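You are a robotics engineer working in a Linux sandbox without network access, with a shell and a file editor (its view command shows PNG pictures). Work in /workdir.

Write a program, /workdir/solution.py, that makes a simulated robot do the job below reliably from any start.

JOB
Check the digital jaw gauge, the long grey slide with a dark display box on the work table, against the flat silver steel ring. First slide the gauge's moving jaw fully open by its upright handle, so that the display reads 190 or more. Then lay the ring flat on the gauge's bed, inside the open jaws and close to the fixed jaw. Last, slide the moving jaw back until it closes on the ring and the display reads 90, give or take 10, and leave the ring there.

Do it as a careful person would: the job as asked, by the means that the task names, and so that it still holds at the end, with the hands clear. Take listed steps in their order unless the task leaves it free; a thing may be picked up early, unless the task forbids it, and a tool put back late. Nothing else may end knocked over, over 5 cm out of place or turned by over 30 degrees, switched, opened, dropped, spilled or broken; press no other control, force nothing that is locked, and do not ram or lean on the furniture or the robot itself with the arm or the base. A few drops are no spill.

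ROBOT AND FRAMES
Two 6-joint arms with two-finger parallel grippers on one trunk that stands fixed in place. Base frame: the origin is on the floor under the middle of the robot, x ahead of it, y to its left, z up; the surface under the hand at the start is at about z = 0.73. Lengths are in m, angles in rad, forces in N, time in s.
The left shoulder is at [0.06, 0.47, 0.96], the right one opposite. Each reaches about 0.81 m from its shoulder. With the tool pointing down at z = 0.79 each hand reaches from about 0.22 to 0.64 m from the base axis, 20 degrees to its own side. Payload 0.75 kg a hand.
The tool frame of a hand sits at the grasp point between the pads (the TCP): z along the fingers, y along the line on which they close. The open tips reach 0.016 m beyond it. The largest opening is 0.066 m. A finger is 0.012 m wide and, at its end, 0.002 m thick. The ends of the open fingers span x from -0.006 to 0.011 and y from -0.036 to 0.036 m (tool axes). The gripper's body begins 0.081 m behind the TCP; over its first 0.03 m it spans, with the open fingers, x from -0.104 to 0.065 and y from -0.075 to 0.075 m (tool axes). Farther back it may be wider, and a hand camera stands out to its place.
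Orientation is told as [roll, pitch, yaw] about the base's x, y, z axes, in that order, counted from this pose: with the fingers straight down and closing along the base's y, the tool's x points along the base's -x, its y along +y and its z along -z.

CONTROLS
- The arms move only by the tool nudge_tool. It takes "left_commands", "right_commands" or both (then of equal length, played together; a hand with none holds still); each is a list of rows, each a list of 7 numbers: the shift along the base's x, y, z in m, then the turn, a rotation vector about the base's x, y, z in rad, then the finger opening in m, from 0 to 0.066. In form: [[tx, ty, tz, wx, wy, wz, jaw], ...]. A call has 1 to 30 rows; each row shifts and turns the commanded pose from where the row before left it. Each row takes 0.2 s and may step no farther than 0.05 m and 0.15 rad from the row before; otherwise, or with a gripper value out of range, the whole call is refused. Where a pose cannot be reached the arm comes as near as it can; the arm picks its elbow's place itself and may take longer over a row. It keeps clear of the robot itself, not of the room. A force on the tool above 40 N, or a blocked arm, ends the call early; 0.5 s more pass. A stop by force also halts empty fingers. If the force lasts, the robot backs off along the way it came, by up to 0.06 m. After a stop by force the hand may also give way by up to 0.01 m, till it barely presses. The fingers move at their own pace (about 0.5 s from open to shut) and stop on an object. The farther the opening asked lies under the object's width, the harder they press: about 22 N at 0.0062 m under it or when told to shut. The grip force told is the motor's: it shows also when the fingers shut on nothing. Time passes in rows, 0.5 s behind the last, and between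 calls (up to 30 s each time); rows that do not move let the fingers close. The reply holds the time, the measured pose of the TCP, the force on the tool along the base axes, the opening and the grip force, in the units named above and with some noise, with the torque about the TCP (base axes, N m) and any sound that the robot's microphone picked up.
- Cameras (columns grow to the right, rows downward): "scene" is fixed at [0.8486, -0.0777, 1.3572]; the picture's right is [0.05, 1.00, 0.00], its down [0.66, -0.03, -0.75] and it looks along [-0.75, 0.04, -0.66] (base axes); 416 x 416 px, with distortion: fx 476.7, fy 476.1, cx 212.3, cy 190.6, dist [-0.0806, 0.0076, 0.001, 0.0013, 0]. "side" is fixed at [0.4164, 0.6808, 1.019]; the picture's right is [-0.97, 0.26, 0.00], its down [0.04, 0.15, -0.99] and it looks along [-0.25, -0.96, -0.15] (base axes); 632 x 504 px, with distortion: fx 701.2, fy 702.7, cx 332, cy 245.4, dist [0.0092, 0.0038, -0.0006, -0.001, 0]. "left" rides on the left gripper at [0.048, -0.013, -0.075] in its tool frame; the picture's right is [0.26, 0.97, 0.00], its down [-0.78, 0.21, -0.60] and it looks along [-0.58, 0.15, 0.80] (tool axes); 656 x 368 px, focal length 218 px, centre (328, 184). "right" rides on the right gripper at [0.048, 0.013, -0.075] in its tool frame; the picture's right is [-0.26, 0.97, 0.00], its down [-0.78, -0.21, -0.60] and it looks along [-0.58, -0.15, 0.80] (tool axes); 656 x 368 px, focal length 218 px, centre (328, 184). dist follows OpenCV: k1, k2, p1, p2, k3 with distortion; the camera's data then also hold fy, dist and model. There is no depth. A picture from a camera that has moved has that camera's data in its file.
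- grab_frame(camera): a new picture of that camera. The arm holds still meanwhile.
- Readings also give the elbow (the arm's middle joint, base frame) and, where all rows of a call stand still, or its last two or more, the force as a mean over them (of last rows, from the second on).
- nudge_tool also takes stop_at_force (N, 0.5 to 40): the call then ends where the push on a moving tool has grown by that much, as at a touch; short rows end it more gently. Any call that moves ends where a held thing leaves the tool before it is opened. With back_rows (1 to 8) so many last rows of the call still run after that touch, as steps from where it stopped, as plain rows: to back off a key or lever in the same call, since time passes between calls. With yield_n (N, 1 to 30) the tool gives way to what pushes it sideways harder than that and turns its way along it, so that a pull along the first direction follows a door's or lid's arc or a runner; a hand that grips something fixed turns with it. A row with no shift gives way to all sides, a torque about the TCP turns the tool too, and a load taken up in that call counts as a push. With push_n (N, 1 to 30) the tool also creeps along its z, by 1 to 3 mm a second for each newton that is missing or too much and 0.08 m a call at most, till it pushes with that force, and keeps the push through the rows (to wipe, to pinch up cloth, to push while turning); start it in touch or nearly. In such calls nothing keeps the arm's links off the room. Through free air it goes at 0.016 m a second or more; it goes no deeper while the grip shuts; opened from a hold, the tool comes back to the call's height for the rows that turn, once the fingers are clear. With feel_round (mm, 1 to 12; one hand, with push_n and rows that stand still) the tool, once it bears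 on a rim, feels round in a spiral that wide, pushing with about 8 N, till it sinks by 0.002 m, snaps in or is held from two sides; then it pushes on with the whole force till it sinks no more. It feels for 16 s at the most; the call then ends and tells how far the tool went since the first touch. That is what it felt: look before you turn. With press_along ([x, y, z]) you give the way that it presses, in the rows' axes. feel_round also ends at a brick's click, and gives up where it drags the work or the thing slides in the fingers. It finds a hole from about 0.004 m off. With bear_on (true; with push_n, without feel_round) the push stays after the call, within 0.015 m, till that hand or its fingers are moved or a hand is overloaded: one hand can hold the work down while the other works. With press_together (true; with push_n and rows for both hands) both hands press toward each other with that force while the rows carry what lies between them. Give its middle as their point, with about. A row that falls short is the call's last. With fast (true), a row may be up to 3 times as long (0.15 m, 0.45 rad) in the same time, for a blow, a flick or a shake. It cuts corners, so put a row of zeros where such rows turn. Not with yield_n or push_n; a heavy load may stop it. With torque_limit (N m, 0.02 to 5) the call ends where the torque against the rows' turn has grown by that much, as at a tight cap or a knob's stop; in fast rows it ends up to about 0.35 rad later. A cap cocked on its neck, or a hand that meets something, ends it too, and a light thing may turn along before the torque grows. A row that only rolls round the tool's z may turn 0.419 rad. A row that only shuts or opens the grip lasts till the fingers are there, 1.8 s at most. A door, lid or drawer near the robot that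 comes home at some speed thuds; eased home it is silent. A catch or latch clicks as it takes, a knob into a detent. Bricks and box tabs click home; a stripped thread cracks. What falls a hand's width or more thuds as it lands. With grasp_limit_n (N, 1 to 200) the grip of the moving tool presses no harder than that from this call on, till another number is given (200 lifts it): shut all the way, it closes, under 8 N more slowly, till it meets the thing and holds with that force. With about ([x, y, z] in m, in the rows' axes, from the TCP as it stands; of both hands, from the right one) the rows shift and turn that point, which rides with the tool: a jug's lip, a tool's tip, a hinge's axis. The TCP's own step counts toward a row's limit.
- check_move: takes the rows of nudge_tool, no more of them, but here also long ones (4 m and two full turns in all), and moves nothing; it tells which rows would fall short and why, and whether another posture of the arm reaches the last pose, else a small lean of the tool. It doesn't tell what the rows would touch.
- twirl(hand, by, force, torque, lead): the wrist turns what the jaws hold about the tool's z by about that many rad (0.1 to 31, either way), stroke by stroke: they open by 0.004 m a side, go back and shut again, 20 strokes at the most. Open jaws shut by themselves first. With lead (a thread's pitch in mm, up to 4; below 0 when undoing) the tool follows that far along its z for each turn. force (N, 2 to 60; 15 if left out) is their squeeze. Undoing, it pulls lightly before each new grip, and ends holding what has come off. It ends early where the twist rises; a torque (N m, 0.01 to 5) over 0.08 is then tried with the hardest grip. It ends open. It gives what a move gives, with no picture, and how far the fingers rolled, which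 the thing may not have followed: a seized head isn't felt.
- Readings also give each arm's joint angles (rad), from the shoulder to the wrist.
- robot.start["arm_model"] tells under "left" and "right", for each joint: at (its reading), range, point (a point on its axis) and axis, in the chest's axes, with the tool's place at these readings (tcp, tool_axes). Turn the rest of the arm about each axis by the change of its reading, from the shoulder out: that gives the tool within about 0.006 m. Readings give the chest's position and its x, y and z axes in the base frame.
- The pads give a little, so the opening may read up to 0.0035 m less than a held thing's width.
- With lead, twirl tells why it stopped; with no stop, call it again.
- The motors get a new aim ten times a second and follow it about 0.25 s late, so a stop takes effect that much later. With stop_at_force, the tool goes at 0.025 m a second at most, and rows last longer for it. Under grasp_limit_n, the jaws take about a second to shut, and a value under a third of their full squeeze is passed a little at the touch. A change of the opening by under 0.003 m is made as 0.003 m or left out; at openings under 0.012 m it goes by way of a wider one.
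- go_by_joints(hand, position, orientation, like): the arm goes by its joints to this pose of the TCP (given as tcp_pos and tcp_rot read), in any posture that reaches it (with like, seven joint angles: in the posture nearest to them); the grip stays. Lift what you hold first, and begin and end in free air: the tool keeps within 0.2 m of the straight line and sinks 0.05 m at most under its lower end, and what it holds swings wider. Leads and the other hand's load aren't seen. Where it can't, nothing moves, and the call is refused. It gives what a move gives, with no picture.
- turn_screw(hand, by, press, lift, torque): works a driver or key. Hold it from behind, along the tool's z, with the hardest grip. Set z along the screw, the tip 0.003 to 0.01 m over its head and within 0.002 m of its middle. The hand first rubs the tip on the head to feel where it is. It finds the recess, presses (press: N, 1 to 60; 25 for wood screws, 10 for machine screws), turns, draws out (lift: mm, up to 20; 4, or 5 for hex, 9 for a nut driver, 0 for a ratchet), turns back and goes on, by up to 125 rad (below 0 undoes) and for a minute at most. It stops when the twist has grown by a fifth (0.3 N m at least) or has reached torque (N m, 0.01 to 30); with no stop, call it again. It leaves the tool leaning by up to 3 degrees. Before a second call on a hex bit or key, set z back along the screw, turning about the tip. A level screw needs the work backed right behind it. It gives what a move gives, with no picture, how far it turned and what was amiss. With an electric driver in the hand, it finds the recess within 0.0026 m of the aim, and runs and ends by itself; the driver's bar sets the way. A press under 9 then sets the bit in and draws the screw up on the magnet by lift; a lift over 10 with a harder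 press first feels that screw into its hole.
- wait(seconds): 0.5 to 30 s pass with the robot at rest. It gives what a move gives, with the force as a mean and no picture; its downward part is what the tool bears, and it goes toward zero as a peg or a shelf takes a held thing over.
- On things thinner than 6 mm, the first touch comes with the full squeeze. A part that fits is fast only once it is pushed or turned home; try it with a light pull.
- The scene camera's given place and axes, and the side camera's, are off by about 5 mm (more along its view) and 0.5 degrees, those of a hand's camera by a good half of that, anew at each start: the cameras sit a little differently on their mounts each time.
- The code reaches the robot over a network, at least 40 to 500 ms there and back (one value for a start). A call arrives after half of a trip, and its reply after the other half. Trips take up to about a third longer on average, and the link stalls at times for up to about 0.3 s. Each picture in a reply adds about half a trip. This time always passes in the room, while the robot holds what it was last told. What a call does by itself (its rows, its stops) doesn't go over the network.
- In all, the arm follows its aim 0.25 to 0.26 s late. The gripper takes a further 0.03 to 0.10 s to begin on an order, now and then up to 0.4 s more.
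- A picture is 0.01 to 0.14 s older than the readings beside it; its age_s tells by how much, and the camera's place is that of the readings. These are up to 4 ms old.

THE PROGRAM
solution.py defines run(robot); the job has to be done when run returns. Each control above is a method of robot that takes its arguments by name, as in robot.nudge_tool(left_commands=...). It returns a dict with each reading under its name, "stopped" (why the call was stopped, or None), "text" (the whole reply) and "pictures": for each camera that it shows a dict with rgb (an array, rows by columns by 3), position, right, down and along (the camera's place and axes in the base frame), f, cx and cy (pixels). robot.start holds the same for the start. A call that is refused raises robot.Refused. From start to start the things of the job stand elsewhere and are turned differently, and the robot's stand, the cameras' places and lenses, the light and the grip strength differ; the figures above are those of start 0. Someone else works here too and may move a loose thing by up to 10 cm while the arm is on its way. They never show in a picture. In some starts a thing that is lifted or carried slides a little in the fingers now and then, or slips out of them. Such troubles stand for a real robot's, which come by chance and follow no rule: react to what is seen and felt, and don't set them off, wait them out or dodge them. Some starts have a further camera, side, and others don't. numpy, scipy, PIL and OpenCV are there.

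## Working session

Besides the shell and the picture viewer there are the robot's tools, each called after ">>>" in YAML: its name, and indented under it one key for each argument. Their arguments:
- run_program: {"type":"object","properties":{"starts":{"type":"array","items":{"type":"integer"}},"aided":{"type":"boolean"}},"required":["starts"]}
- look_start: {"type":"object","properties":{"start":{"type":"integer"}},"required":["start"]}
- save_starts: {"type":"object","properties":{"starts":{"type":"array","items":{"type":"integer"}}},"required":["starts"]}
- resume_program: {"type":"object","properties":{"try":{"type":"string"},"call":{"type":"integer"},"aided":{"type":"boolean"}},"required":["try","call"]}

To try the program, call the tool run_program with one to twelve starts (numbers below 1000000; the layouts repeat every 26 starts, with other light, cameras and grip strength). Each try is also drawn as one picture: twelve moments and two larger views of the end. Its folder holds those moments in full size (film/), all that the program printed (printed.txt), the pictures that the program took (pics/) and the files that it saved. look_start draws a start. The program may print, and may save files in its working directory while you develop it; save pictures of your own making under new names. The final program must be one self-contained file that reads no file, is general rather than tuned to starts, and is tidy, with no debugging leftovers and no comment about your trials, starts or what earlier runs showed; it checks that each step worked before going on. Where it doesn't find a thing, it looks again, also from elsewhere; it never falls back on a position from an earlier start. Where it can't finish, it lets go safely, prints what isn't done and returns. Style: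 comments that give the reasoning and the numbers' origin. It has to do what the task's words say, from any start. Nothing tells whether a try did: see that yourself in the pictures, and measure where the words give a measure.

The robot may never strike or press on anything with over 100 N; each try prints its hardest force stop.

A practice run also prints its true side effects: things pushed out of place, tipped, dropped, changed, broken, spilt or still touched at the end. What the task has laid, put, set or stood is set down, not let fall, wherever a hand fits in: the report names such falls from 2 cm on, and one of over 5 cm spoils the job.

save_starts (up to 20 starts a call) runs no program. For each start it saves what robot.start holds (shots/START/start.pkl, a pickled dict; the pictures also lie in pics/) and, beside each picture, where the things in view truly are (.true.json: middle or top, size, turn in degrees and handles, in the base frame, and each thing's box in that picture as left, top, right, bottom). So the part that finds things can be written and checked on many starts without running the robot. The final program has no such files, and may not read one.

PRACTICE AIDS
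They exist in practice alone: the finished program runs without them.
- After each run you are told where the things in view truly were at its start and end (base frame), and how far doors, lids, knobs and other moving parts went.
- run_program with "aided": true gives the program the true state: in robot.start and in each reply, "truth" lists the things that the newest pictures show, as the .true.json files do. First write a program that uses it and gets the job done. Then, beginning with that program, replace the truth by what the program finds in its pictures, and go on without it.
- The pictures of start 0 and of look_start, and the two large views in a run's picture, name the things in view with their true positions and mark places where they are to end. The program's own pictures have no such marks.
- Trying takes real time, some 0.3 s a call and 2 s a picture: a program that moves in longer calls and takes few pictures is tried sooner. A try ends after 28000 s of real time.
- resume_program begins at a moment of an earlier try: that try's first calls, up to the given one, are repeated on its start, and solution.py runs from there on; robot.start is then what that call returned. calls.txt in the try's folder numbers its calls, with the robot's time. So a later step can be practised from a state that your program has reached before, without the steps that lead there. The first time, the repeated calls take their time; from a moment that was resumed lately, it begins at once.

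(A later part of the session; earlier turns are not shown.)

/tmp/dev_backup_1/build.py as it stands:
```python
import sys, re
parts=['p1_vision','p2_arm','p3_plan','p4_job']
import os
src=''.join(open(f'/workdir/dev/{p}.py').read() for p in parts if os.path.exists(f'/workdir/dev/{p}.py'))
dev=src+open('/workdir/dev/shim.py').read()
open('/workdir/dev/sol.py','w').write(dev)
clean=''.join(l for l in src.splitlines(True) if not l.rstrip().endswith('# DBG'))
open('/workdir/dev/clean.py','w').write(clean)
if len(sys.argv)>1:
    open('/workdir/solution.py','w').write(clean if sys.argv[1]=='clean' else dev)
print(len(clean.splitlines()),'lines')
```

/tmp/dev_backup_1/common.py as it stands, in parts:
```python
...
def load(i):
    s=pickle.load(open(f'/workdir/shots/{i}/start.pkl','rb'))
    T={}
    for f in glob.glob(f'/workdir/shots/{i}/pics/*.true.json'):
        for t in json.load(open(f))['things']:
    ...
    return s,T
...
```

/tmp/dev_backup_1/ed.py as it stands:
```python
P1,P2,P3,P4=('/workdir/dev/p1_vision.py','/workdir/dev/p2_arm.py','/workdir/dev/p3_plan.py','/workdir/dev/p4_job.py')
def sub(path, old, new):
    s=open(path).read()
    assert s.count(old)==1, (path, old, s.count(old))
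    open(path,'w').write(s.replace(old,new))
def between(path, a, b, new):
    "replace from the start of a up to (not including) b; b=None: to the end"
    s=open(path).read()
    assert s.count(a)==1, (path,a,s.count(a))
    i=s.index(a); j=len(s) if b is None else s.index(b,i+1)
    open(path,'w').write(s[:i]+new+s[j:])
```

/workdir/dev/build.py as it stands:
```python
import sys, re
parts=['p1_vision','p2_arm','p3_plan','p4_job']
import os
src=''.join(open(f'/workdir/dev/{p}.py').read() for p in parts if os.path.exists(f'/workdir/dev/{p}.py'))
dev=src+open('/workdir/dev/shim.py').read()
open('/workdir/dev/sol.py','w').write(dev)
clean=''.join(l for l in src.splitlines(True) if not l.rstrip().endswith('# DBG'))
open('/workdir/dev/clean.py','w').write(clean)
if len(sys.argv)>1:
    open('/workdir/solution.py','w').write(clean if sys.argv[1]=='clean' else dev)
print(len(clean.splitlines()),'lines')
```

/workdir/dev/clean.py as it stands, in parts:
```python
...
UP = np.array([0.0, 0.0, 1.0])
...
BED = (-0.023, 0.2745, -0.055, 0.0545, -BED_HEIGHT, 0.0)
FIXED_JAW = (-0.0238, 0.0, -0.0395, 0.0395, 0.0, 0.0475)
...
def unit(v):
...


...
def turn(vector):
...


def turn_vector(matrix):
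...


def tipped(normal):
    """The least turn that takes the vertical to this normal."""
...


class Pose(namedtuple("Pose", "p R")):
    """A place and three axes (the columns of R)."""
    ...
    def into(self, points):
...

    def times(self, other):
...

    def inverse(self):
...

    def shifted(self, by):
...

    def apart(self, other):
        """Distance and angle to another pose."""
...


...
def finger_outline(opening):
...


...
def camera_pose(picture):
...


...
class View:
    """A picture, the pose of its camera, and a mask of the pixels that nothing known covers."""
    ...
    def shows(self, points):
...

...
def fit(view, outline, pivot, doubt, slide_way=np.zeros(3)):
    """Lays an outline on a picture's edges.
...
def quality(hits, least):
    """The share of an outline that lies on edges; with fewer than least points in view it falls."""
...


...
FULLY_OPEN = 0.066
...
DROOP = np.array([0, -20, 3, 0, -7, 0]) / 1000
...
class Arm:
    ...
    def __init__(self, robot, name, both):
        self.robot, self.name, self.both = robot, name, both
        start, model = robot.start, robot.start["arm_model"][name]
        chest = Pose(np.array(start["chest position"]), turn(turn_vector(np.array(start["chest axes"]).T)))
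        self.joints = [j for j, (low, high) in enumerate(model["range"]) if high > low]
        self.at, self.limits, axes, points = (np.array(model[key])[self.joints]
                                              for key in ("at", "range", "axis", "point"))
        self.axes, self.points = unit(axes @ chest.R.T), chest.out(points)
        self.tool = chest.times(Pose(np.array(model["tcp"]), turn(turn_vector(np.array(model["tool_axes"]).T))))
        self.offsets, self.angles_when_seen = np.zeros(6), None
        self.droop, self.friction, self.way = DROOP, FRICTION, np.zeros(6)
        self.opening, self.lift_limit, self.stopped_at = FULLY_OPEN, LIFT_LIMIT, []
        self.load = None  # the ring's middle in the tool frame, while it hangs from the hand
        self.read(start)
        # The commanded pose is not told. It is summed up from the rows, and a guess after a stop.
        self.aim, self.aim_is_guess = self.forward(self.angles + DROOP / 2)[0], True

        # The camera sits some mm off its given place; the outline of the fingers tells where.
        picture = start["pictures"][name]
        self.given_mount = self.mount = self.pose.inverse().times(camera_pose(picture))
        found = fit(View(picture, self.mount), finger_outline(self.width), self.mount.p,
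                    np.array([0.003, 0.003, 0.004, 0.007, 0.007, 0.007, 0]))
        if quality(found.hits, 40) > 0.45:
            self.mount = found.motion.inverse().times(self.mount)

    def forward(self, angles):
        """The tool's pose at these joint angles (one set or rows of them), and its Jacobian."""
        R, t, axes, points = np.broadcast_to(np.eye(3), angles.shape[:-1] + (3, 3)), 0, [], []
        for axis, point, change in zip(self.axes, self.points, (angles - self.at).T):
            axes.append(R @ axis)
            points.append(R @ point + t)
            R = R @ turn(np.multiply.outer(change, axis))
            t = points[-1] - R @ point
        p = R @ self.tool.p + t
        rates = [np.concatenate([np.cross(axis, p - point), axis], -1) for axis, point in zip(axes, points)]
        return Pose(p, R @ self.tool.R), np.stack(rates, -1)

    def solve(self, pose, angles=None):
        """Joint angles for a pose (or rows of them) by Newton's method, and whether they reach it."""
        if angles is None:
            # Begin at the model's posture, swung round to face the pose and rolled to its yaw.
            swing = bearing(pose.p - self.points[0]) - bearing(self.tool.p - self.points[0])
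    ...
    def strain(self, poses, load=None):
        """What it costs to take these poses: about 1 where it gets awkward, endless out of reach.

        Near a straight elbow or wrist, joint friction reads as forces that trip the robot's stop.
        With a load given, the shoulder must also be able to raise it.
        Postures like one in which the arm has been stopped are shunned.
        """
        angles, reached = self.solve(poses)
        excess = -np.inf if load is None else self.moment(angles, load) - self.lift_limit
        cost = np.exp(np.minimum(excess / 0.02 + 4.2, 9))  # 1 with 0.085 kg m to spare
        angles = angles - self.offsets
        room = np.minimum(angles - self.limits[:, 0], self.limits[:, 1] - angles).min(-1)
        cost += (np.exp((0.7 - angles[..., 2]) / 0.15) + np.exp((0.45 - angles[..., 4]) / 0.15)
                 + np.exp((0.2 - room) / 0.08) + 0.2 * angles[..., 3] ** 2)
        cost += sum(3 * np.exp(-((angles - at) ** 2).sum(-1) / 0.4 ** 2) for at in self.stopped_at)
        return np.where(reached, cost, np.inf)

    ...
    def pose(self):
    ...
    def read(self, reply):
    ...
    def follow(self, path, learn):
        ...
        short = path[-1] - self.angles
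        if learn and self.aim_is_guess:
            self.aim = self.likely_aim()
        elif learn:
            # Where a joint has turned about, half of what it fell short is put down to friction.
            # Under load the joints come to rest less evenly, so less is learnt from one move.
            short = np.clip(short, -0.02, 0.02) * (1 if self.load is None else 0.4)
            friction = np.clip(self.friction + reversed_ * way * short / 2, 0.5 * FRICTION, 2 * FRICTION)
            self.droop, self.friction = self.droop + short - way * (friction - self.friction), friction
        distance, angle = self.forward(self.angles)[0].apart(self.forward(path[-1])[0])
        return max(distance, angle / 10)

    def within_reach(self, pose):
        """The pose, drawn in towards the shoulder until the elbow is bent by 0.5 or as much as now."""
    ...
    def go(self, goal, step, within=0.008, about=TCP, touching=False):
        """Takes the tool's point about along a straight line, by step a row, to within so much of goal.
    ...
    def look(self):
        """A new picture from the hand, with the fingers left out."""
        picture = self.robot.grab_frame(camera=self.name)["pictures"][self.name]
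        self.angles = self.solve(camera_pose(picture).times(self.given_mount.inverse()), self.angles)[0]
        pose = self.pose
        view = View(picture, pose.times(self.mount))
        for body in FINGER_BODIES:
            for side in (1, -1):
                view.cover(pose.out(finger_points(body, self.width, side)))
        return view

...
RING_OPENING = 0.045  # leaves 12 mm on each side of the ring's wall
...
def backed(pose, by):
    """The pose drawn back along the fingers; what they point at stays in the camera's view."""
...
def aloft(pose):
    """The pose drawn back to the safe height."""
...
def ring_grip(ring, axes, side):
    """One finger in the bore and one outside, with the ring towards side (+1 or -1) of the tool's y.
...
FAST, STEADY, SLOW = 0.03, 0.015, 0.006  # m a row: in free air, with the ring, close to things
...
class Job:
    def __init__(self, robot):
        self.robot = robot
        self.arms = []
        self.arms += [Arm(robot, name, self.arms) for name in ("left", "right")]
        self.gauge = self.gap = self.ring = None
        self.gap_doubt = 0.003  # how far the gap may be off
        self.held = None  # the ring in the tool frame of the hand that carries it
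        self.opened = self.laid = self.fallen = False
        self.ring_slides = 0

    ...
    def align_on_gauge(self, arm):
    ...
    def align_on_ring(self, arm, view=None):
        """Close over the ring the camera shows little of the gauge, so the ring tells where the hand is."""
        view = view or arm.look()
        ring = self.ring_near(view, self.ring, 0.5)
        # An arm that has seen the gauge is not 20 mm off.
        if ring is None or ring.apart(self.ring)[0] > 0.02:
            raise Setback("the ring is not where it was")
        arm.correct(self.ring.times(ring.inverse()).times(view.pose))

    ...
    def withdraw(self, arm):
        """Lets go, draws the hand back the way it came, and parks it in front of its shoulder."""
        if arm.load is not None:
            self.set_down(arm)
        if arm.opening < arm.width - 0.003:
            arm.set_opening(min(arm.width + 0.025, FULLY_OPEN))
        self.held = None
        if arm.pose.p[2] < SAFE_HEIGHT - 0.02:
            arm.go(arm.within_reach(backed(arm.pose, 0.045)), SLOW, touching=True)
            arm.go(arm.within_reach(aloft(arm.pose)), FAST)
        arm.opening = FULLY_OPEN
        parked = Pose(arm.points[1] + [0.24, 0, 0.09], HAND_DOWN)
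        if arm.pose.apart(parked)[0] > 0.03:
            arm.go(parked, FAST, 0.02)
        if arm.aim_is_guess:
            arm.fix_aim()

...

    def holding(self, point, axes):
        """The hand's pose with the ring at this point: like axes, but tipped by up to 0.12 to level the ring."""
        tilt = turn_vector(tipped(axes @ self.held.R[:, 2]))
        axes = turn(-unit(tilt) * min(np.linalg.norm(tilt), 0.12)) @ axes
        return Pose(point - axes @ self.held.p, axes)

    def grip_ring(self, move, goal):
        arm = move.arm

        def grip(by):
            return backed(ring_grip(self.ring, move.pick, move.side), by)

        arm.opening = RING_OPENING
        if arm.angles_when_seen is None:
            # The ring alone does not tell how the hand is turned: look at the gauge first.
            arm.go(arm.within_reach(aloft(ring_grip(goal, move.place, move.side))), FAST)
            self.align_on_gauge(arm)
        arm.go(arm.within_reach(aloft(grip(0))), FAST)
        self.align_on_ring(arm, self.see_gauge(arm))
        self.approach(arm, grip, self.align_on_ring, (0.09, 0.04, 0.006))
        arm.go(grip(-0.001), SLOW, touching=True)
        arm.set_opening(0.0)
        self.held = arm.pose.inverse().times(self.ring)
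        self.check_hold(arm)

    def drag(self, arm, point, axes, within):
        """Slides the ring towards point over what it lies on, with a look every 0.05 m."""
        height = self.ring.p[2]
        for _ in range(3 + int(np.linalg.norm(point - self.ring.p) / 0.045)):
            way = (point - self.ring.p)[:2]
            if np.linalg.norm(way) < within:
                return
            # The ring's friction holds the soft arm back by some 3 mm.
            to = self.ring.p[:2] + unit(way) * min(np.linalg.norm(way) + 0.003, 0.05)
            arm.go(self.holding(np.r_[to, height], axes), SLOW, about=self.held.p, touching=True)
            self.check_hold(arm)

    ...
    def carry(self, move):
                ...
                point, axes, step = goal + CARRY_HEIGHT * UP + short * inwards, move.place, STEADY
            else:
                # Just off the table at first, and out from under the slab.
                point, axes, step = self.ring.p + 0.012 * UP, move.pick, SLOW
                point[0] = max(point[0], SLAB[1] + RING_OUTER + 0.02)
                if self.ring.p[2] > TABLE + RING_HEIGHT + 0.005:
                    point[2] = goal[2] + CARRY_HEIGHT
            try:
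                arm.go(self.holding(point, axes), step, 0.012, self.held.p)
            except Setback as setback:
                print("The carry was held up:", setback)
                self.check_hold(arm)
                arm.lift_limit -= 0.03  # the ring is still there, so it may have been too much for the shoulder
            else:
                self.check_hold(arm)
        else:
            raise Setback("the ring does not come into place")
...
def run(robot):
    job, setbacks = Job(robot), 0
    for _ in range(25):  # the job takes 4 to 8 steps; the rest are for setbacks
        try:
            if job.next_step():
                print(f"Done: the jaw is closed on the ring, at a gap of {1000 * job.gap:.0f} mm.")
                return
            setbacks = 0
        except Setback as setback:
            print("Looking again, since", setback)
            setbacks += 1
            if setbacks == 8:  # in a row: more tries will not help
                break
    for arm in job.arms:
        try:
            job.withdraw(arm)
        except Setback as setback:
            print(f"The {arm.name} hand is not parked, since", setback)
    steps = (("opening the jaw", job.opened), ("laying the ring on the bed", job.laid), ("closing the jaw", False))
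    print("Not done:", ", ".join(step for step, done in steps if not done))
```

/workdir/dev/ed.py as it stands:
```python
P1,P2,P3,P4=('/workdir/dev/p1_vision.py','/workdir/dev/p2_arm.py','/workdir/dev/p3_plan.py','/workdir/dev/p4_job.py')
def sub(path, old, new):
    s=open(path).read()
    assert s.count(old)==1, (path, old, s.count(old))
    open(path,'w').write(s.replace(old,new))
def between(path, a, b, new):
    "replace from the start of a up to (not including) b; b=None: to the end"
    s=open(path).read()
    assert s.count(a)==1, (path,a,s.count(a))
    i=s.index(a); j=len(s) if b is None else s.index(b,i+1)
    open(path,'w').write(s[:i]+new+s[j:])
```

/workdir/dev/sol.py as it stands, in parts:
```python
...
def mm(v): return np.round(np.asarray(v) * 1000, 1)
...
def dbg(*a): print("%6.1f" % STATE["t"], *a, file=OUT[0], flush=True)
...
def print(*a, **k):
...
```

View /workdir/runs/025_start123/film.png

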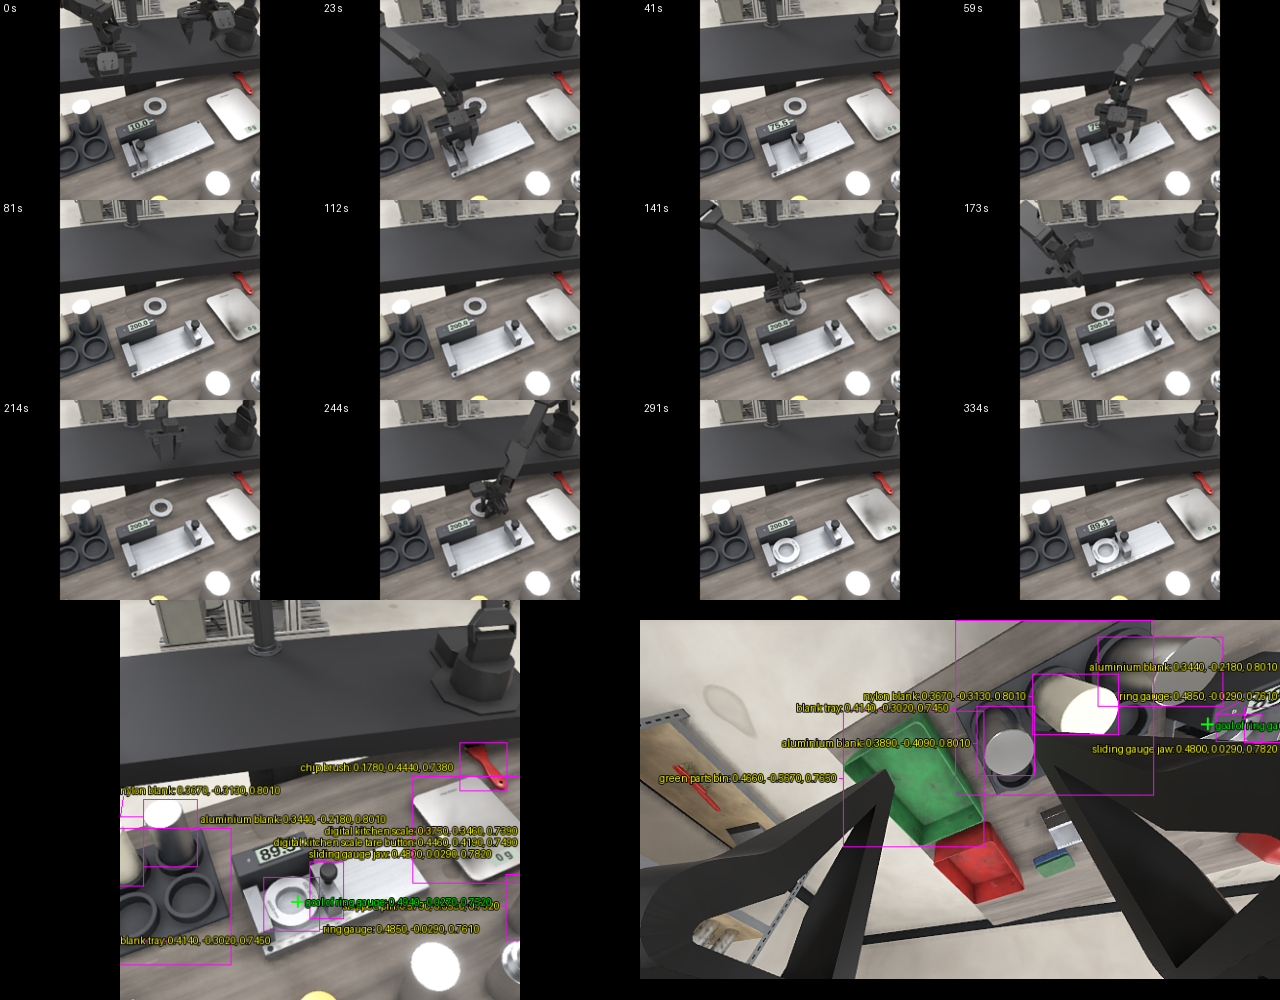

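```bash
cd /workdir && python3 - <<'E'
import sys; sys.path.insert(0,'dev')
from ed import *
# camera mount
between(P2,'''        # The camera sits some mm off its given place; the outline of the fingers tells where.
''','''    def forward(self''','''        picture = start["pictures"][name]
        self.given_mount = self.mount = self.pose.inverse().times(camera_pose(picture))
        self.brightest, self.mount_quality = 0, 0.0
        self.find_mount(picture)

    def find_mount(self, picture):
        """The camera sits some mm off its given place; the outline of the fully open fingers tells where.

        They are black, and dark or coloured things behind them mislead. So each pixel is taken
        at its brightest, over all colours and pictures, until the whole outline shows.
        """
        if self.mount_quality > 0.9 or self.width < FULLY_OPEN - 0.001:
            return
        self.brightest = np.maximum(self.brightest, picture["rgb"].max(2, keepdims=True))
        view = View({**picture, "rgb": self.brightest.repeat(3, 2)}, self.given_mount)
        found = fit(view, finger_outline(FULLY_OPEN), view.pose.p,
                    np.array([0.003, 0.003, 0.004, 0.007, 0.007, 0.007, 0]))
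        self.mount_quality = quality(found.hits, 40)
        if self.mount_quality > 0.45:
            self.mount = found.motion.inverse().times(self.given_mount)
        dbg("mount", self.name, "q %.2f" % self.mount_quality, mm(self.mount.p - self.given_mount.p))  # DBG

''')
sub(P2,'''        self.angles = self.solve(camera_pose(picture).times(self.given_mount.inverse()), self.angles)[0]
''','''        self.find_mount(picture)
        self.angles = self.solve(camera_pose(picture).times(self.given_mount.inverse()), self.angles)[0]
''')
sub(P2,'''            self.droop, self.friction = self.droop + short - way * (friction - self.friction), friction
''','''            droop = self.droop + short - way * (friction - self.friction)
            # More than that is no droop but a touch, and aiming farther would only press harder.
            self.droop, self.friction = np.clip(droop, DROOP - 0.03, DROOP + 0.03), friction
''')
sub(P4,'''        arm.opening = RING_OPENING
        if arm.angles_when_seen is None:
            # The ring alone does not tell how the hand is turned: look at the gauge first.
            arm.go(arm.within_reach(aloft(ring_grip(goal, move.place, move.side))), FAST)
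            self.align_on_gauge(arm)
''','''        if arm.angles_when_seen is None:
            # The ring alone does not tell how the hand is turned: look at the gauge first.
            arm.go(arm.within_reach(aloft(ring_grip(goal, move.place, move.side))), FAST)
            self.align_on_gauge(arm)
        arm.opening = RING_OPENING
''')
# allowance
sub(P4,'''        # An arm that has seen the gauge is not 20 mm off.
        if ring is None or ring.apart(self.ring)[0] > 0.02:
''','''        if ring is None or ring.apart(self.ring)[0] > self.arm_error:
            # Someone may have moved it. If it is off again after a new survey, that is the arm.
            self.arm_error += 0.015
''')
sub(P4,'''        self.gap_doubt = 0.003  # how far the gap may be off
''','''        self.gap_doubt = 0.003  # how far the gap may be off
        self.arm_error = 0.02  # how far a hand may be off that has seen the gauge from elsewhere
''')
# withdrawal
sub(P4,'''            arm.go(arm.within_reach(backed(arm.pose, 0.045)), SLOW, touching=True)
''','''            # From between the jaws it came straight down; leaning fingers would scrape the display box.
            _, v, z = self.gauge.into(arm.pose.p) if self.gauge else np.ones(3)
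            between_jaws = abs(v) < BED[3] and z < FIXED_JAW[5]
            clear = arm.pose.shifted(0.06 * UP) if between_jaws else backed(arm.pose, 0.045)
            arm.go(arm.within_reach(clear), SLOW, touching=True)
''')
# holding
between(P4,'''    def holding(self''','''    def grip_ring''','''    def holding(self, arm, point, axes):
        """The hand's pose with the ring at this point: like axes, but tipped by up to 0.12 to level the ring.

        At the edge of reach the fingers lean outwards by up to 0.16, to keep the elbow bent by 0.45.
        """
        tilt = turn_vector(tipped(axes @ self.held.R[:, 2]))
        axes = turn(-unit(tilt) * min(np.linalg.norm(tilt), 0.12)) @ axes
        axes = turn(np.linspace(0, 0.16, 17)[:, None] * unit(np.cross(point - arm.points[0], UP))) @ axes
        angles, reached = arm.solve(Pose(point - axes @ self.held.p, axes))
        axes = axes[np.argmax(reached * np.minimum(angles[:, 2], 0.45))]
        return Pose(point - axes @ self.held.p, axes)

''')
sub(P4,'self.holding(np.r_[to, height], axes)','self.holding(arm, np.r_[to, height], axes)')
sub(P4,'self.holding(point, axes), step','self.holding(arm, point, axes), step')
sub(P4,'''            if setbacks == 8:  # in a row: more tries will not help
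                break
''','''            if setbacks == 8:  # in a row: more tries will not help
                break
            if setbacks > 1:  # then try it another way
                for arm in job.arms:
                    arm.shunned.append(arm.angles)
''')
s=open(P2).read().replace('stopped_at','shunned').replace('Postures like one in which the arm has been stopped are shunned.','Postures like one in which the arm has had a setback are shunned.'); open(P2,'w').write(s)
E
grep -n "shunned" dev/p*.py; python3 dev/build.py dev
```

```text
dev/p2_arm.py:49:        self.opening, self.lift_limit, self.shunned = FULLY_OPEN, LIFT_LIMIT, []
dev/p2_arm.py:111:        Postures like one in which the arm has had a setback are shunned.
dev/p2_arm.py:120:        cost += sum(3 * np.exp(-((angles - at) ** 2).sum(-1) / 0.4 ** 2) for at in self.shunned)
dev/p2_arm.py:227:                self.shunned.append(self.angles)
dev/p4_job.py:359:                    arm.shunned.append(arm.angles)
1291 lines
```

>>> run_program:
  starts: [117,118,123,19,45]
  aided: true

```text
start 117: the program ran to its end; ended at 240 s after 109 calls; force stops 0; side effects: none; picture: runs/027_start117/film.png
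truly, at the start (base frame, m): sliding gauge jaw middle [0.499, -0.148, 0.782], slid to 0.19 (shut 0.0, open 0.2); ring gauge middle [0.222, -0.045, 0.739], turned 0.0 degrees; jaw gauge bed top [0.491, -0.117, 0.752], turned 103.0 degrees; aluminium blank middle [0.344, -0.318, 0.801], turned 90.0 degrees; nylon blank middle [0.367, -0.413, 0.801], turned 90.0 degrees; blank tray middle [0.414, -0.402, 0.745], turned 103.0 degrees; aluminium blank middle [0.389, -0.509, 0.801], turned 90.0 degrees; digital kitchen scale middle [0.375, 0.246, 0.739], turned 103.0 degrees; steel v-block middle [0.657, -0.386, 0.758], turned 107.0 degrees; digital kitchen scale tare button middle [0.446, 0.319, 0.749], slid to -0.0 (shut 0.0, open 0.002); chip brush middle [0.178, 0.343, 0.738], turned -177.0 degrees; stepped pin middle [0.579, 0.253, 0.792], turned 90.0 degrees; brass slug middle [0.666, -0.117, 0.75], turned 90.0 degrees
truly, at the end (base frame, m): sliding gauge jaw middle [0.48, -0.071, 0.782], slid to 0.1106 (shut 0.0, open 0.2); ring gauge middle [0.492, -0.127, 0.761], turned 20.0 degrees; jaw gauge bed top [0.491, -0.117, 0.752], turned 103.0 degrees; nylon blank middle [0.367, -0.413, 0.801], turned 90.0 degrees; aluminium blank middle [0.389, -0.509, 0.801], turned 90.0 degrees; aluminium blank middle [0.344, -0.318, 0.801], turned 90.0 degrees; blank tray middle [0.414, -0.402, 0.745], turned 103.0 degrees; rubber stamp middle [0.452, 0.49, 0.769], turned 103.0 degrees; chip brush middle [0.178, 0.343, 0.738], turned -177.0 degrees; digital kitchen scale tare button middle [0.446, 0.319, 0.749], slid to -0.0 (shut 0.0, open 0.002); ink pad middle [0.391, 0.619, 0.738], turned 103.0 degrees; green parts bin middle [0.466, -0.667, 0.765], turned 105.0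 degrees; digital kitchen scale middle [0.375, 0.246, 0.739], turned 103.0 degrees
truly, parts that move: sliding gauge jaw slides from 0 (shut) to 200 (open) mm: 190 at the start, -0 to 190 on the way, 110.6 at the end; digital kitchen scale tare button slides from 0 (shut) to 2 (open) mm: -0 at the start, -0 to -0 on the way, -0 at the end; small spray bottle trigger turns from 0 (shut) to 20 (open) degrees: -0 at the start, -0 to -0 on the way, -0 at the end
Looking again, since the ring is not where it was
Looking again, since the ring is not where it was
Done: the jaw is closed on the ring, at a gap of 90 mm.

start 118: the program ran to its end; ended at 143 s after 94 calls; force stops 0; side effects: none; picture: runs/027_start118/film.png
truly, at the start (base frame, m): sliding gauge jaw middle [0.499, -0.198, 0.782], slid to 0.19 (shut 0.0, open 0.2); ring gauge middle [0.252, -0.099, 0.739], turned 0.0 degrees; jaw gauge bed top [0.491, -0.167, 0.752], turned 103.0 degrees; aluminium blank middle [0.344, -0.368, 0.801], turned 90.0 degrees; digital kitchen scale middle [0.375, 0.196, 0.739], turned 103.0 degrees; nylon blank middle [0.367, -0.463, 0.801], turned 90.0 degrees; digital kitchen scale tare button middle [0.446, 0.269, 0.749], slid to -0.0 (shut 0.0, open 0.002); stepped pin middle [0.579, 0.203, 0.792], turned 90.0 degrees; blank tray middle [0.414, -0.452, 0.745], turned 103.0 degrees; aluminium blank middle [0.389, -0.559, 0.801], turned 90.0 degrees; aluminium blank middle [0.661, -0.014, 0.793], turned 90.0 degrees; stepped pin middle [0.67, 0.121, 0.792], turned 90.0 degrees; chip brush middle [0.178, 0.293, 0.738], turned -177.0 degrees; steel v-block middle [0.657, -0.436, 0.758], turned 107.0 degrees; brass slug middle [0.666,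 -0.167, 0.75], turned 90.0 degrees; steel slug middle [0.752, -0.27, 0.755], turned 90.0 degrees
truly, at the end (base frame, m): sliding gauge jaw middle [0.48, -0.121, 0.782], slid to 0.1101 (shut 0.0, open 0.2); ring gauge middle [0.494, -0.177, 0.761], turned 10.0 degrees; jaw gauge bed top [0.491, -0.167, 0.752], turned 103.0 degrees; nylon blank middle [0.367, -0.463, 0.801], turned 90.0 degrees; aluminium blank middle [0.344, -0.368, 0.801], turned 90.0 degrees; aluminium blank middle [0.389, -0.559, 0.801], turned 90.0 degrees; blank tray middle [0.414, -0.452, 0.745], turned 103.0 degrees; rubber stamp middle [0.452, 0.44, 0.769], turned 103.0 degrees; ink pad middle [0.391, 0.569, 0.738], turned 103.0 degrees; chip brush middle [0.178, 0.293, 0.738], turned -177.0 degrees; digital kitchen scale tare button middle [0.446, 0.269, 0.749], slid to -0.0 (shut 0.0, open 0.002); digital kitchen scale middle [0.375, 0.196, 0.739], turned 103.0 degrees; green parts bin middle [0.466, -0.717, 0.765], turned 105.0 degrees; batch card middle [0.537, 0.645, 0.73], turned 107.0 degrees; marker pen middle [0.603, 0.496, 0.739], turned 163.0 degrees
truly, parts that move: sliding gauge jaw slides from 0 (shut) to 200 (open) mm: 190 at the start, -0 to 190 on the way, 110.1 at the end; digital kitchen scale tare button slides from 0 (shut) to 2 (open) mm: -0 at the start, -0 to -0 on the way, -0 at the end; small spray bottle trigger turns from 0 (shut) to 20 (open) degrees: -0 at the start, -0 to -0 on the way, -0 at the end
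Done: the jaw is closed on the ring, at a gap of 90 mm.

start 123: the program ran to its end; ended at 285 s after 162 calls; force stops 2, the hardest at 40 N; side effects: none; picture: runs/027_start123/film.png
truly, at the start (base frame, m): sliding gauge jaw middle [0.499, -0.048, 0.782], slid to 0.19 (shut 0.0, open 0.2); ring gauge middle [0.287, 0.035, 0.739], turned -1.0 degrees; jaw gauge bed top [0.491, -0.017, 0.752], turned 103.0 degrees; aluminium blank middle [0.344, -0.218, 0.801], turned 90.0 degrees; nylon blank middle [0.367, -0.313, 0.801], turned 90.0 degrees; blank tray middle [0.414, -0.302, 0.745], turned 103.0 degrees; aluminium blank middle [0.389, -0.409, 0.801], turned 90.0 degrees; digital kitchen scale middle [0.375, 0.346, 0.739], turned 103.0 degrees; brass slug middle [0.666, -0.017, 0.75], turned 90.0 degrees; digital kitchen scale tare button middle [0.446, 0.419, 0.749], slid to -0.0 (shut 0.0, open 0.002); stepped pin middle [0.579, 0.353, 0.792], turned 90.0 degrees; steel v-block middle [0.657, -0.286, 0.758], turned 107.0 degrees; aluminium blank middle [0.661, 0.136, 0.793], turned 90.0 degrees; chip brush middle [0.178, 0.444, 0.738], turned -177.0 degrees
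truly, at the end (base frame, m): sliding gauge jaw middle [0.48, 0.03, 0.782], slid to 0.1101 (shut 0.0, open 0.2); ring gauge middle [0.496, -0.026, 0.761], turned -80.0 degrees; jaw gauge bed top [0.491, -0.017, 0.752], turned 103.0 degrees; aluminium blank middle [0.389, -0.409, 0.801], turned 90.0 degrees; nylon blank middle [0.367, -0.313, 0.801], turned 90.0 degrees; chip brush middle [0.178, 0.444, 0.738], turned -177.0 degrees; digital kitchen scale middle [0.375, 0.346, 0.739], turned 103.0 degrees; digital kitchen scale tare button middle [0.446, 0.419, 0.749], slid to -0.0 (shut 0.0, open 0.002); aluminium blank middle [0.344, -0.218, 0.801], turned 90.0 degrees; green parts bin middle [0.466, -0.567, 0.765], turned 105.0 degrees; blank tray middle [0.414, -0.302, 0.745], turned 103.0 degrees; stepped pin middle [0.579, 0.353, 0.792], turned 90.0 degrees
truly, parts that move: sliding gauge jaw slides from 0 (shut) to 200 (open) mm: 190 at the start, -0 to 190 on the way, 110.1 at the end; digital kitchen scale tare button slides from 0 (shut) to 2 (open) mm: -0 at the start, -0 to -0 on the way, -0 at the end
Looking again, since the left arm has fallen short
The carry was held up: stopped in row 3 (right hand): the force on the tool passed its limit at 40 N (the readings are from after the stop); the commanded pose is now the measured one
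Looking again, since stopped in row 2 (right hand): the force on the tool passed its limit at 40 N (the readings are from after the stop); the commanded pose is now the measured one
Done: the jaw is closed on the ring, at a gap of 90 mm.

start 19: the program ran to its end; ended at 276 s after 161 calls; force stops 0; side effects: none; picture: runs/027_start19/film.png
truly, at the start (base frame, m): sliding gauge jaw middle [0.499, -0.048, 0.782], slid to 0.19 (shut 0.0, open 0.2); ring gauge middle [0.287, 0.035, 0.739], turned -1.0 degrees; jaw gauge bed top [0.491, -0.017, 0.752], turned 103.0 degrees; aluminium blank middle [0.344, -0.218, 0.801], turned 90.0 degrees; nylon blank middle [0.367, -0.313, 0.801], turned 90.0 degrees; digital kitchen scale middle [0.375, 0.346, 0.739], turned 103.0 degrees; blank tray middle [0.414, -0.302, 0.745], turned 103.0 degrees; aluminium blank middle [0.389, -0.409, 0.801], turned 90.0 degrees; digital kitchen scale tare button middle [0.446, 0.419, 0.749], slid to -0.0 (shut 0.0, open 0.002); stepped pin middle [0.579, 0.353, 0.792], turned 90.0 degrees; aluminium blank middle [0.661, 0.136, 0.793], turned 90.0 degrees; stepped pin middle [0.67, 0.271, 0.792], turned 90.0 degrees; chip brush middle [0.178, 0.443, 0.738], turned -177.0 degrees; brass slug middle [0.666, -0.017, 0.75], turned 90.0 degrees
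truly, at the end (base frame, m): sliding gauge jaw middle [0.481, 0.027, 0.782], slid to 0.1126 (shut 0.0, open 0.2); ring gauge middle [0.497, -0.027, 0.761], turned -93.0 degrees; jaw gauge bed top [0.491, -0.017, 0.752], turned 103.0 degrees; aluminium blank middle [0.389, -0.409, 0.801], turned 90.0 degrees; nylon blank middle [0.367, -0.313, 0.801], turned 90.0 degrees; chip brush middle [0.178, 0.443, 0.738], turned -177.0 degrees; digital kitchen scale tare button middle [0.446, 0.419, 0.749], slid to -0.0 (shut 0.0, open 0.002); digital kitchen scale middle [0.375, 0.346, 0.739], turned 103.0 degrees; green parts bin middle [0.466, -0.567, 0.765], turned 105.0 degrees; aluminium blank middle [0.344, -0.218, 0.801], turned 90.0 degrees; blank tray middle [0.414, -0.302, 0.745], turned 103.0 degrees; stepped pin middle [0.579, 0.353, 0.792], turned 90.0 degrees
truly, parts that move: sliding gauge jaw slides from 0 (shut) to 200 (open) mm: 190 at the start, -0 to 190 on the way, 112.6 at the end; digital kitchen scale tare button slides from 0 (shut) to 2 (open) mm: -0 at the start, -0 to -0 on the way, -0 at the end
Looking again, since the left arm has fallen short
Done: the jaw is closed on the ring, at a gap of 88 mm.

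start 45: the program ran to its end; ended at 254 s after 143 calls; force stops 0; side effects: none; picture: runs/027_start45/film.png
truly, at the start (base frame, m): sliding gauge jaw middle [0.499, -0.048, 0.782], slid to 0.19 (shut 0.0, open 0.2); ring gauge middle [0.287, 0.035, 0.739], turned -1.0 degrees; jaw gauge bed top [0.491, -0.017, 0.752], turned 103.0 degrees; aluminium blank middle [0.344, -0.218, 0.801], turned 90.0 degrees; nylon blank middle [0.367, -0.313, 0.801], turned 90.0 degrees; blank tray middle [0.414, -0.302, 0.745], turned 103.0 degrees; aluminium blank middle [0.389, -0.409, 0.801], turned 90.0 degrees; digital kitchen scale middle [0.375, 0.346, 0.739], turned 103.0 degrees; steel v-block middle [0.657, -0.286, 0.758], turned 107.0 degrees; digital kitchen scale tare button middle [0.446, 0.419, 0.749], slid to -0.0 (shut 0.0, open 0.002); brass slug middle [0.666, -0.017, 0.75], turned 90.0 degrees; stepped pin middle [0.579, 0.353, 0.792], turned 90.0 degrees; aluminium blank middle [0.661, 0.136, 0.793], turned 90.0 degrees; chip brush middle [0.178, 0.444, 0.738], turned -177.0 degrees; steel slug middle [0.752, -0.12, 0.755], turned 90.0 degrees; stepped pin middle [0.67, 0.272, 0.792], turned 90.0 degrees
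truly, at the end (base frame, m): sliding gauge jaw middle [0.48, 0.03, 0.782], slid to 0.1102 (shut 0.0, open 0.2); ring gauge middle [0.498, -0.026, 0.761], turned -13.0 degrees; jaw gauge bed top [0.491, -0.017, 0.752], turned 103.0 degrees; aluminium blank middle [0.389, -0.409, 0.801], turned 90.0 degrees; nylon blank middle [0.367, -0.313, 0.801], turned 90.0 degrees; digital kitchen scale tare button middle [0.446, 0.419, 0.749], slid to -0.0 (shut 0.0, open 0.002); digital kitchen scale middle [0.375, 0.346, 0.739], turned 103.0 degrees; chip brush middle [0.178, 0.444, 0.738], turned -177.0 degrees; rubber stamp middle [0.451, 0.59, 0.769], turned 103.0 degrees; aluminium blank middle [0.344, -0.218, 0.801], turned 90.0 degrees; green parts bin middle [0.466, -0.567, 0.765], turned 105.0 degrees; blank tray middle [0.414, -0.302, 0.745], turned 103.0 degrees; stepped pin middle [0.579, 0.353, 0.792], turned 90.0 degrees; ink pad middle [0.39, 0.72, 0.738], turned 103.0 degrees
truly, parts that move: sliding gauge jaw slides from 0 (shut) to 200 (open) mm: 190 at the start, -0 to 190 on the way, 110.2 at the end; digital kitchen scale tare button slides from 0 (shut) to 2 (open) mm: -0 at the start, -0 to -0 on the way, -0 at the end
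Looking again, since the ring is not where it was
Done: the jaw is closed on the ring, at a gap of 90 mm.
```

```bash
cd /workdir && for r in 027_start117 027_start45 027_start123 027_start19; do echo == $r; sed -e 's/  */ /g' runs/$r/dbg.txt | grep -vE "go_by|follow|grab_frame" | grep -B4 -E "PRINT (Look|The)" | cut -c1-190; grep -E "mount" runs/$r/dbg.txt; done
```

```text
== 027_start117
 54.3 option 21.5 own 4.7 right -1 False [240. 135. -4.] lean -10 yaw -180 -> -180
 72.8 #31 right [0.2839, -0.0847, 0.9161] F [-11.1, -15.9, -2.7] w 0.0446 0.0
 72.8 register q 0.00 n 0 move [0. 0. 0.] [0. 0. 0.] gap 200.5 TRUE ring [185.7 245.9 -4. ] tilt 0 gap 200.0
 72.8 ring q 0.91 [204.8 245.5 7.6] tilt [ 44.2 -40.9] moved [-2.4 16.9 11.6] TRUE ring [185.7 245.9 -4. ] tilt 0 gap 200.0
 72.8 PRINT Looking again, since the ring is not where it was
--
 101.6 stage 0.09 miss [-0.4 -3.2 -0. ] 30.3
 104.2 #39 right [0.2338, -0.0765, 0.7857] F [3.3, 3.2, 4.9] w 0.0446 0.1
 104.2 ring q 0.01 [187.3 243. -8.3] tilt [-17.7 -4.5] moved [ 4. 0.6 -4.3] TRUE ring [104.1 208.3 -4. ] tilt 0 gap 200.0
 104.2 ring q 0.03 [168.1 267.5 21.9] tilt [-10.8 -51.9] moved [-15.5 -23.7 25.9] TRUE ring [104.1 208.3 -4. ] tilt 0 gap 200.0
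 104.2 PRINT Looking again, since the ring is not where it was
   0.0 mount left q 0.90 [-2.3  5.   4.7]
   0.0 mount right q 0.81 [-0.7  0.7 -4.9]
  17.2 mount right q 0.97 [-0.6  0.6 -4.8]
== 027_start45
 96.6 stage 0.09 miss [-0.8 -0.2 -0.1] 18.3
 98.8 #54 right [0.286, -0.0016, 0.7858] F [-4.5, -5.4, 5.1] w 0.0451 0.0
 98.8 ring q 0.03 [154.2 184. -2.2] tilt [ 3.7 -1.2] moved [4.5 1.3 1.8] TRUE ring [ 54.5 175.6 -4. ] tilt 0 gap 200.0
 98.8 ring q 0.04 [151.8 161.5 9.5] tilt [61.9 85.9] moved [26.9 4.2 13.5] TRUE ring [ 54.5 175.6 -4. ] tilt 0 gap 200.0
 98.8 PRINT Looking again, since the ring is not where it was
   0.0 mount left q 0.88 [-4.3  3.2  0.4]
   0.0 mount right q 0.77 [-1.5 -3.3  3.2]
  18.0 mount right q 0.95 [-1.4 -3.2  3.3]
  52.4 mount left q 0.97 [-4.3  3.2  0.4]
== 027_start123
 109.8 #62 left [0.2559, 0.0461, 0.7891] F [-4.0, 11.3, 5.2] w 0.0449 0.1
 109.8 ring q 0.87 [153.4 185.4 -5.5] tilt [-9.5 5.8] moved [ 1.3 1.8 -1.5] TRUE ring [151.6 187.1 -4. ] tilt 0 gap 200.0
 109.8 stage 0.04 miss [-2.7 -2.2 1. ] 13.4
 111.5 #64 left [0.2575, 0.0458, 0.7861] F [-2.4, 8.3, 6.0] w 0.0449 0.1
 111.5 PRINT Looking again, since the left arm has fallen short
--
 220.8 ring q 0.48 [53.7 -2.5 34.4] tilt [-14. -23.8] moved [-0.4 -0.8 0. ] TRUE ring [55.3 -3.1 34. ] tilt 1 gap 200.0
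 220.8 held [ 2.3 -35.1 2.3] [-277.1 -24.6 -960.5] w 19.0
 220.8 carry [-1.3 -0.5 16.4] M 1.43
 223.2 #121 right [0.4773, 0.0126, 0.7791] F [7.3, 9.9, -2.4] w 0.0192 29.0 stopped in row 3 (right hand): the force on the tool passed its limit at 40 N (the readings are from after the sto
 223.2 PRINT The carry was held up: stopped in row 3 (right hand): the force on the tool passed its limit at 40 N (the readings are from after the stop); the commanded pose is now the measur
--
 230.9 #128 right [0.4793, 0.0157, 0.7761] F [-9.0, -11.5, -4.4] w 0.0441 0.0
 234.1 #129 right [0.4844, 0.0213, 0.8447] F [-3.7, -5.2, -9.7] w 0.0441 0.0
 235.6 #130 right [0.4674, 0.0135, 0.9383] F [21.5, 25.4, 1.7] w 0.0441 0.0
 237.3 #131 right [0.4586, 0.0082, 0.9305] F [2.9, 3.3, 0.8] w 0.0441 0.1 stopped in row 2 (right hand): the force on the tool passed its limit at 40 N (the readings are from after the stop)
 237.3 PRINT Looking again, since stopped in row 2 (right hand): the force on the tool passed its limit at 40 N (the readings are from after the stop); the commanded pose is now the measured
   0.0 mount left q 0.97 [ 2.5 -3.5  0.6]
   0.0 mount right q 0.72 [-3.7 -1.6  3.9]
  17.5 mount right q 0.95 [-3.7 -1.5  4.3]
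== 027_start19
 101.1 #58 left [0.26, 0.0487, 0.7898] F [-3.7, 9.3, 4.9] w 0.0449 0.0
 101.1 ring q 0.75 [153.5 187.3 -5.7] tilt [-7.1 8.4] moved [ 0.4 0.4 -1.7] TRUE ring [151.6 187.1 -4. ] tilt 0 gap 200.0
 101.1 stage 0.04 miss [-0.5 -0.6 1.9] 16.8
 102.8 #60 left [0.262, 0.049, 0.7812] F [-3.8, 11.0, 5.8] w 0.0449 0.0
 102.8 PRINT Looking again, since the left arm has fallen short
   0.0 mount left q 0.89 [-0.3  0.1 -2.4]
   0.0 mount right q 0.77 [ 1.6 -1.1  0.4]
  17.0 mount right q 0.95 [ 1.6 -1.   0.5]
  47.7 mount left q 0.97 [-0.3  0.1 -2.4]
```

```bash
cd /workdir && python3 - <<'E'
import pickle,numpy as np
for r in ('027_start123','027_start19'):
    L=pickle.load(open(f'/workdir/runs/{r}/log.pkl','rb'))
    for k,(c,kw,rep) in enumerate(L):
        if 'out of reach' in rep.get('text',''):
            print(r,k,[l for l in rep['text'].split('\n') if 'out of reach' in l], rep['left_tcp_pos'], rep['left_tcp_rot'], rep['left_joint angles'])
E
grep option runs/027_start19/dbg.txt | sed -e 's/  */ /g'
```

```text
027_start123 64 ["left hand out of reach, approached as far as the arm can: row 2 (row 2: the arm would meet the robot's body; short by 0.005 m and 0.0 rad)"] [0.2575, 0.0458, 0.7861] [-0.021, -0.394, -0.152] [1.279, 0.571, 0.0, 1.775, -0.567, 0.681, 1.546]
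027_start19 60 ["left hand out of reach, approached as far as the arm can: row 3 (row 3: the arm would meet the robot's body; short by 0.007 m and 0.0 rad)"] [0.262, 0.049, 0.7812] [-0.03, -0.374, -0.16] [1.257, 0.572, 0.0, 1.787, -0.538, 0.649, 1.501]
 77.5 option 9.8 own 9.8 left -1 True [55. -2. 18.] lean -20 yaw -0 -> -10
 77.5 option 11.3 own 0.5 right 1 False [122.4 184.6 -4. ] lean -5 yaw -0 -> -0
 77.5 option 13.2 own 0.6 right 1 False [ 91.6 181.4 -4. ] lean -5 yaw 10 -> 10
 77.5 option 13.9 own 0.9 left -1 False [ 60.8 178.2 -4. ] lean -10 yaw -0 -> -0
 77.5 option 14.4 own 2.2 left -1 False [ 30. 175. -4.] lean -15 yaw -0 -> -0
 77.5 option 9.8 own 9.8 left -1 True [55. -2. 18.] lean -20 yaw -0 -> -10
 77.5 option 10.9 own 0.5 left 1 False [182.1 170.2 -4. ] lean -5 yaw -0 -> -0
 77.5 option 12.0 own 0.6 left 1 False [211.1 152.6 -4. ] lean -5 yaw -0 -> -0
 77.5 option 12.1 own 0.6 left 1 False [240. 135. -4.] lean -5 yaw 10 -> 10
 111.8 option 14.7 own 14.7 left -1 True [55. -2. 18.] lean -20 yaw -70 -> -10
 111.8 option 13.9 own 0.5 right 1 False [122.4 184.6 -4. ] lean -5 yaw -0 -> -0
 111.8 option 13.2 own 0.6 right 1 False [ 91.6 181.4 -4. ] lean -5 yaw 10 -> 10
 111.8 option 14.0 own 1.0 left -1 False [ 60.8 178.2 -4. ] lean -5 yaw -0 -> -0
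 111.8 option 14.6 own 2.5 right -1 False [ 30. 175. -4.] lean -10 yaw -0 -> -0
 111.8 option 14.7 own 14.7 left -1 True [55. -2. 18.] lean -20 yaw -70 -> -10
 111.8 option 15.2 own 0.6 left -1 False [182.1 170.2 -4. ] lean -5 yaw -70 -> -70
 111.8 option 13.3 own 0.8 left -1 False [211.1 152.6 -4. ] lean -5 yaw -70 -> -70
 111.8 option 12.7 own 1.0 left 1 False [240. 135. -4.] lean -5 yaw -0 -> -0
 161.5 option 10.6 own 10.6 left 1 True [55. -2. 18.] lean 20 yaw -90 -> 170
 161.5 option 17.0 own 0.7 left 1 False [201.3 148.2 -4. ] lean 5 yaw -90 -> -90
 161.5 option 17.2 own 0.7 left 1 False [167. 153.6 -4. ] lean 5 yaw -90 -> -90
 161.5 option 17.2 own 0.7 left 1 False [132.8 158.9 -4. ] lean 5 yaw -90 -> -90
 161.5 option 16.9 own 0.7 left 1 False [ 98.5 164.3 -4. ] lean 0 yaw -90 -> -90
 161.5 option 17.6 own 1.5 left 1 False [ 64.3 169.6 -4. ] lean -5 yaw -90 -> -90
 161.5 option 19.3 own 4.1 left -1 False [ 30. 175. -4.] lean -10 yaw 10 -> 10
 161.5 option 10.6 own 10.6 left 1 True [55. -2. 18.] lean 20 yaw -90 -> 170
 161.5 option 15.0 own 0.5 left -1 False [240. 135. -4.] lean -5 yaw -150 -> -150
```

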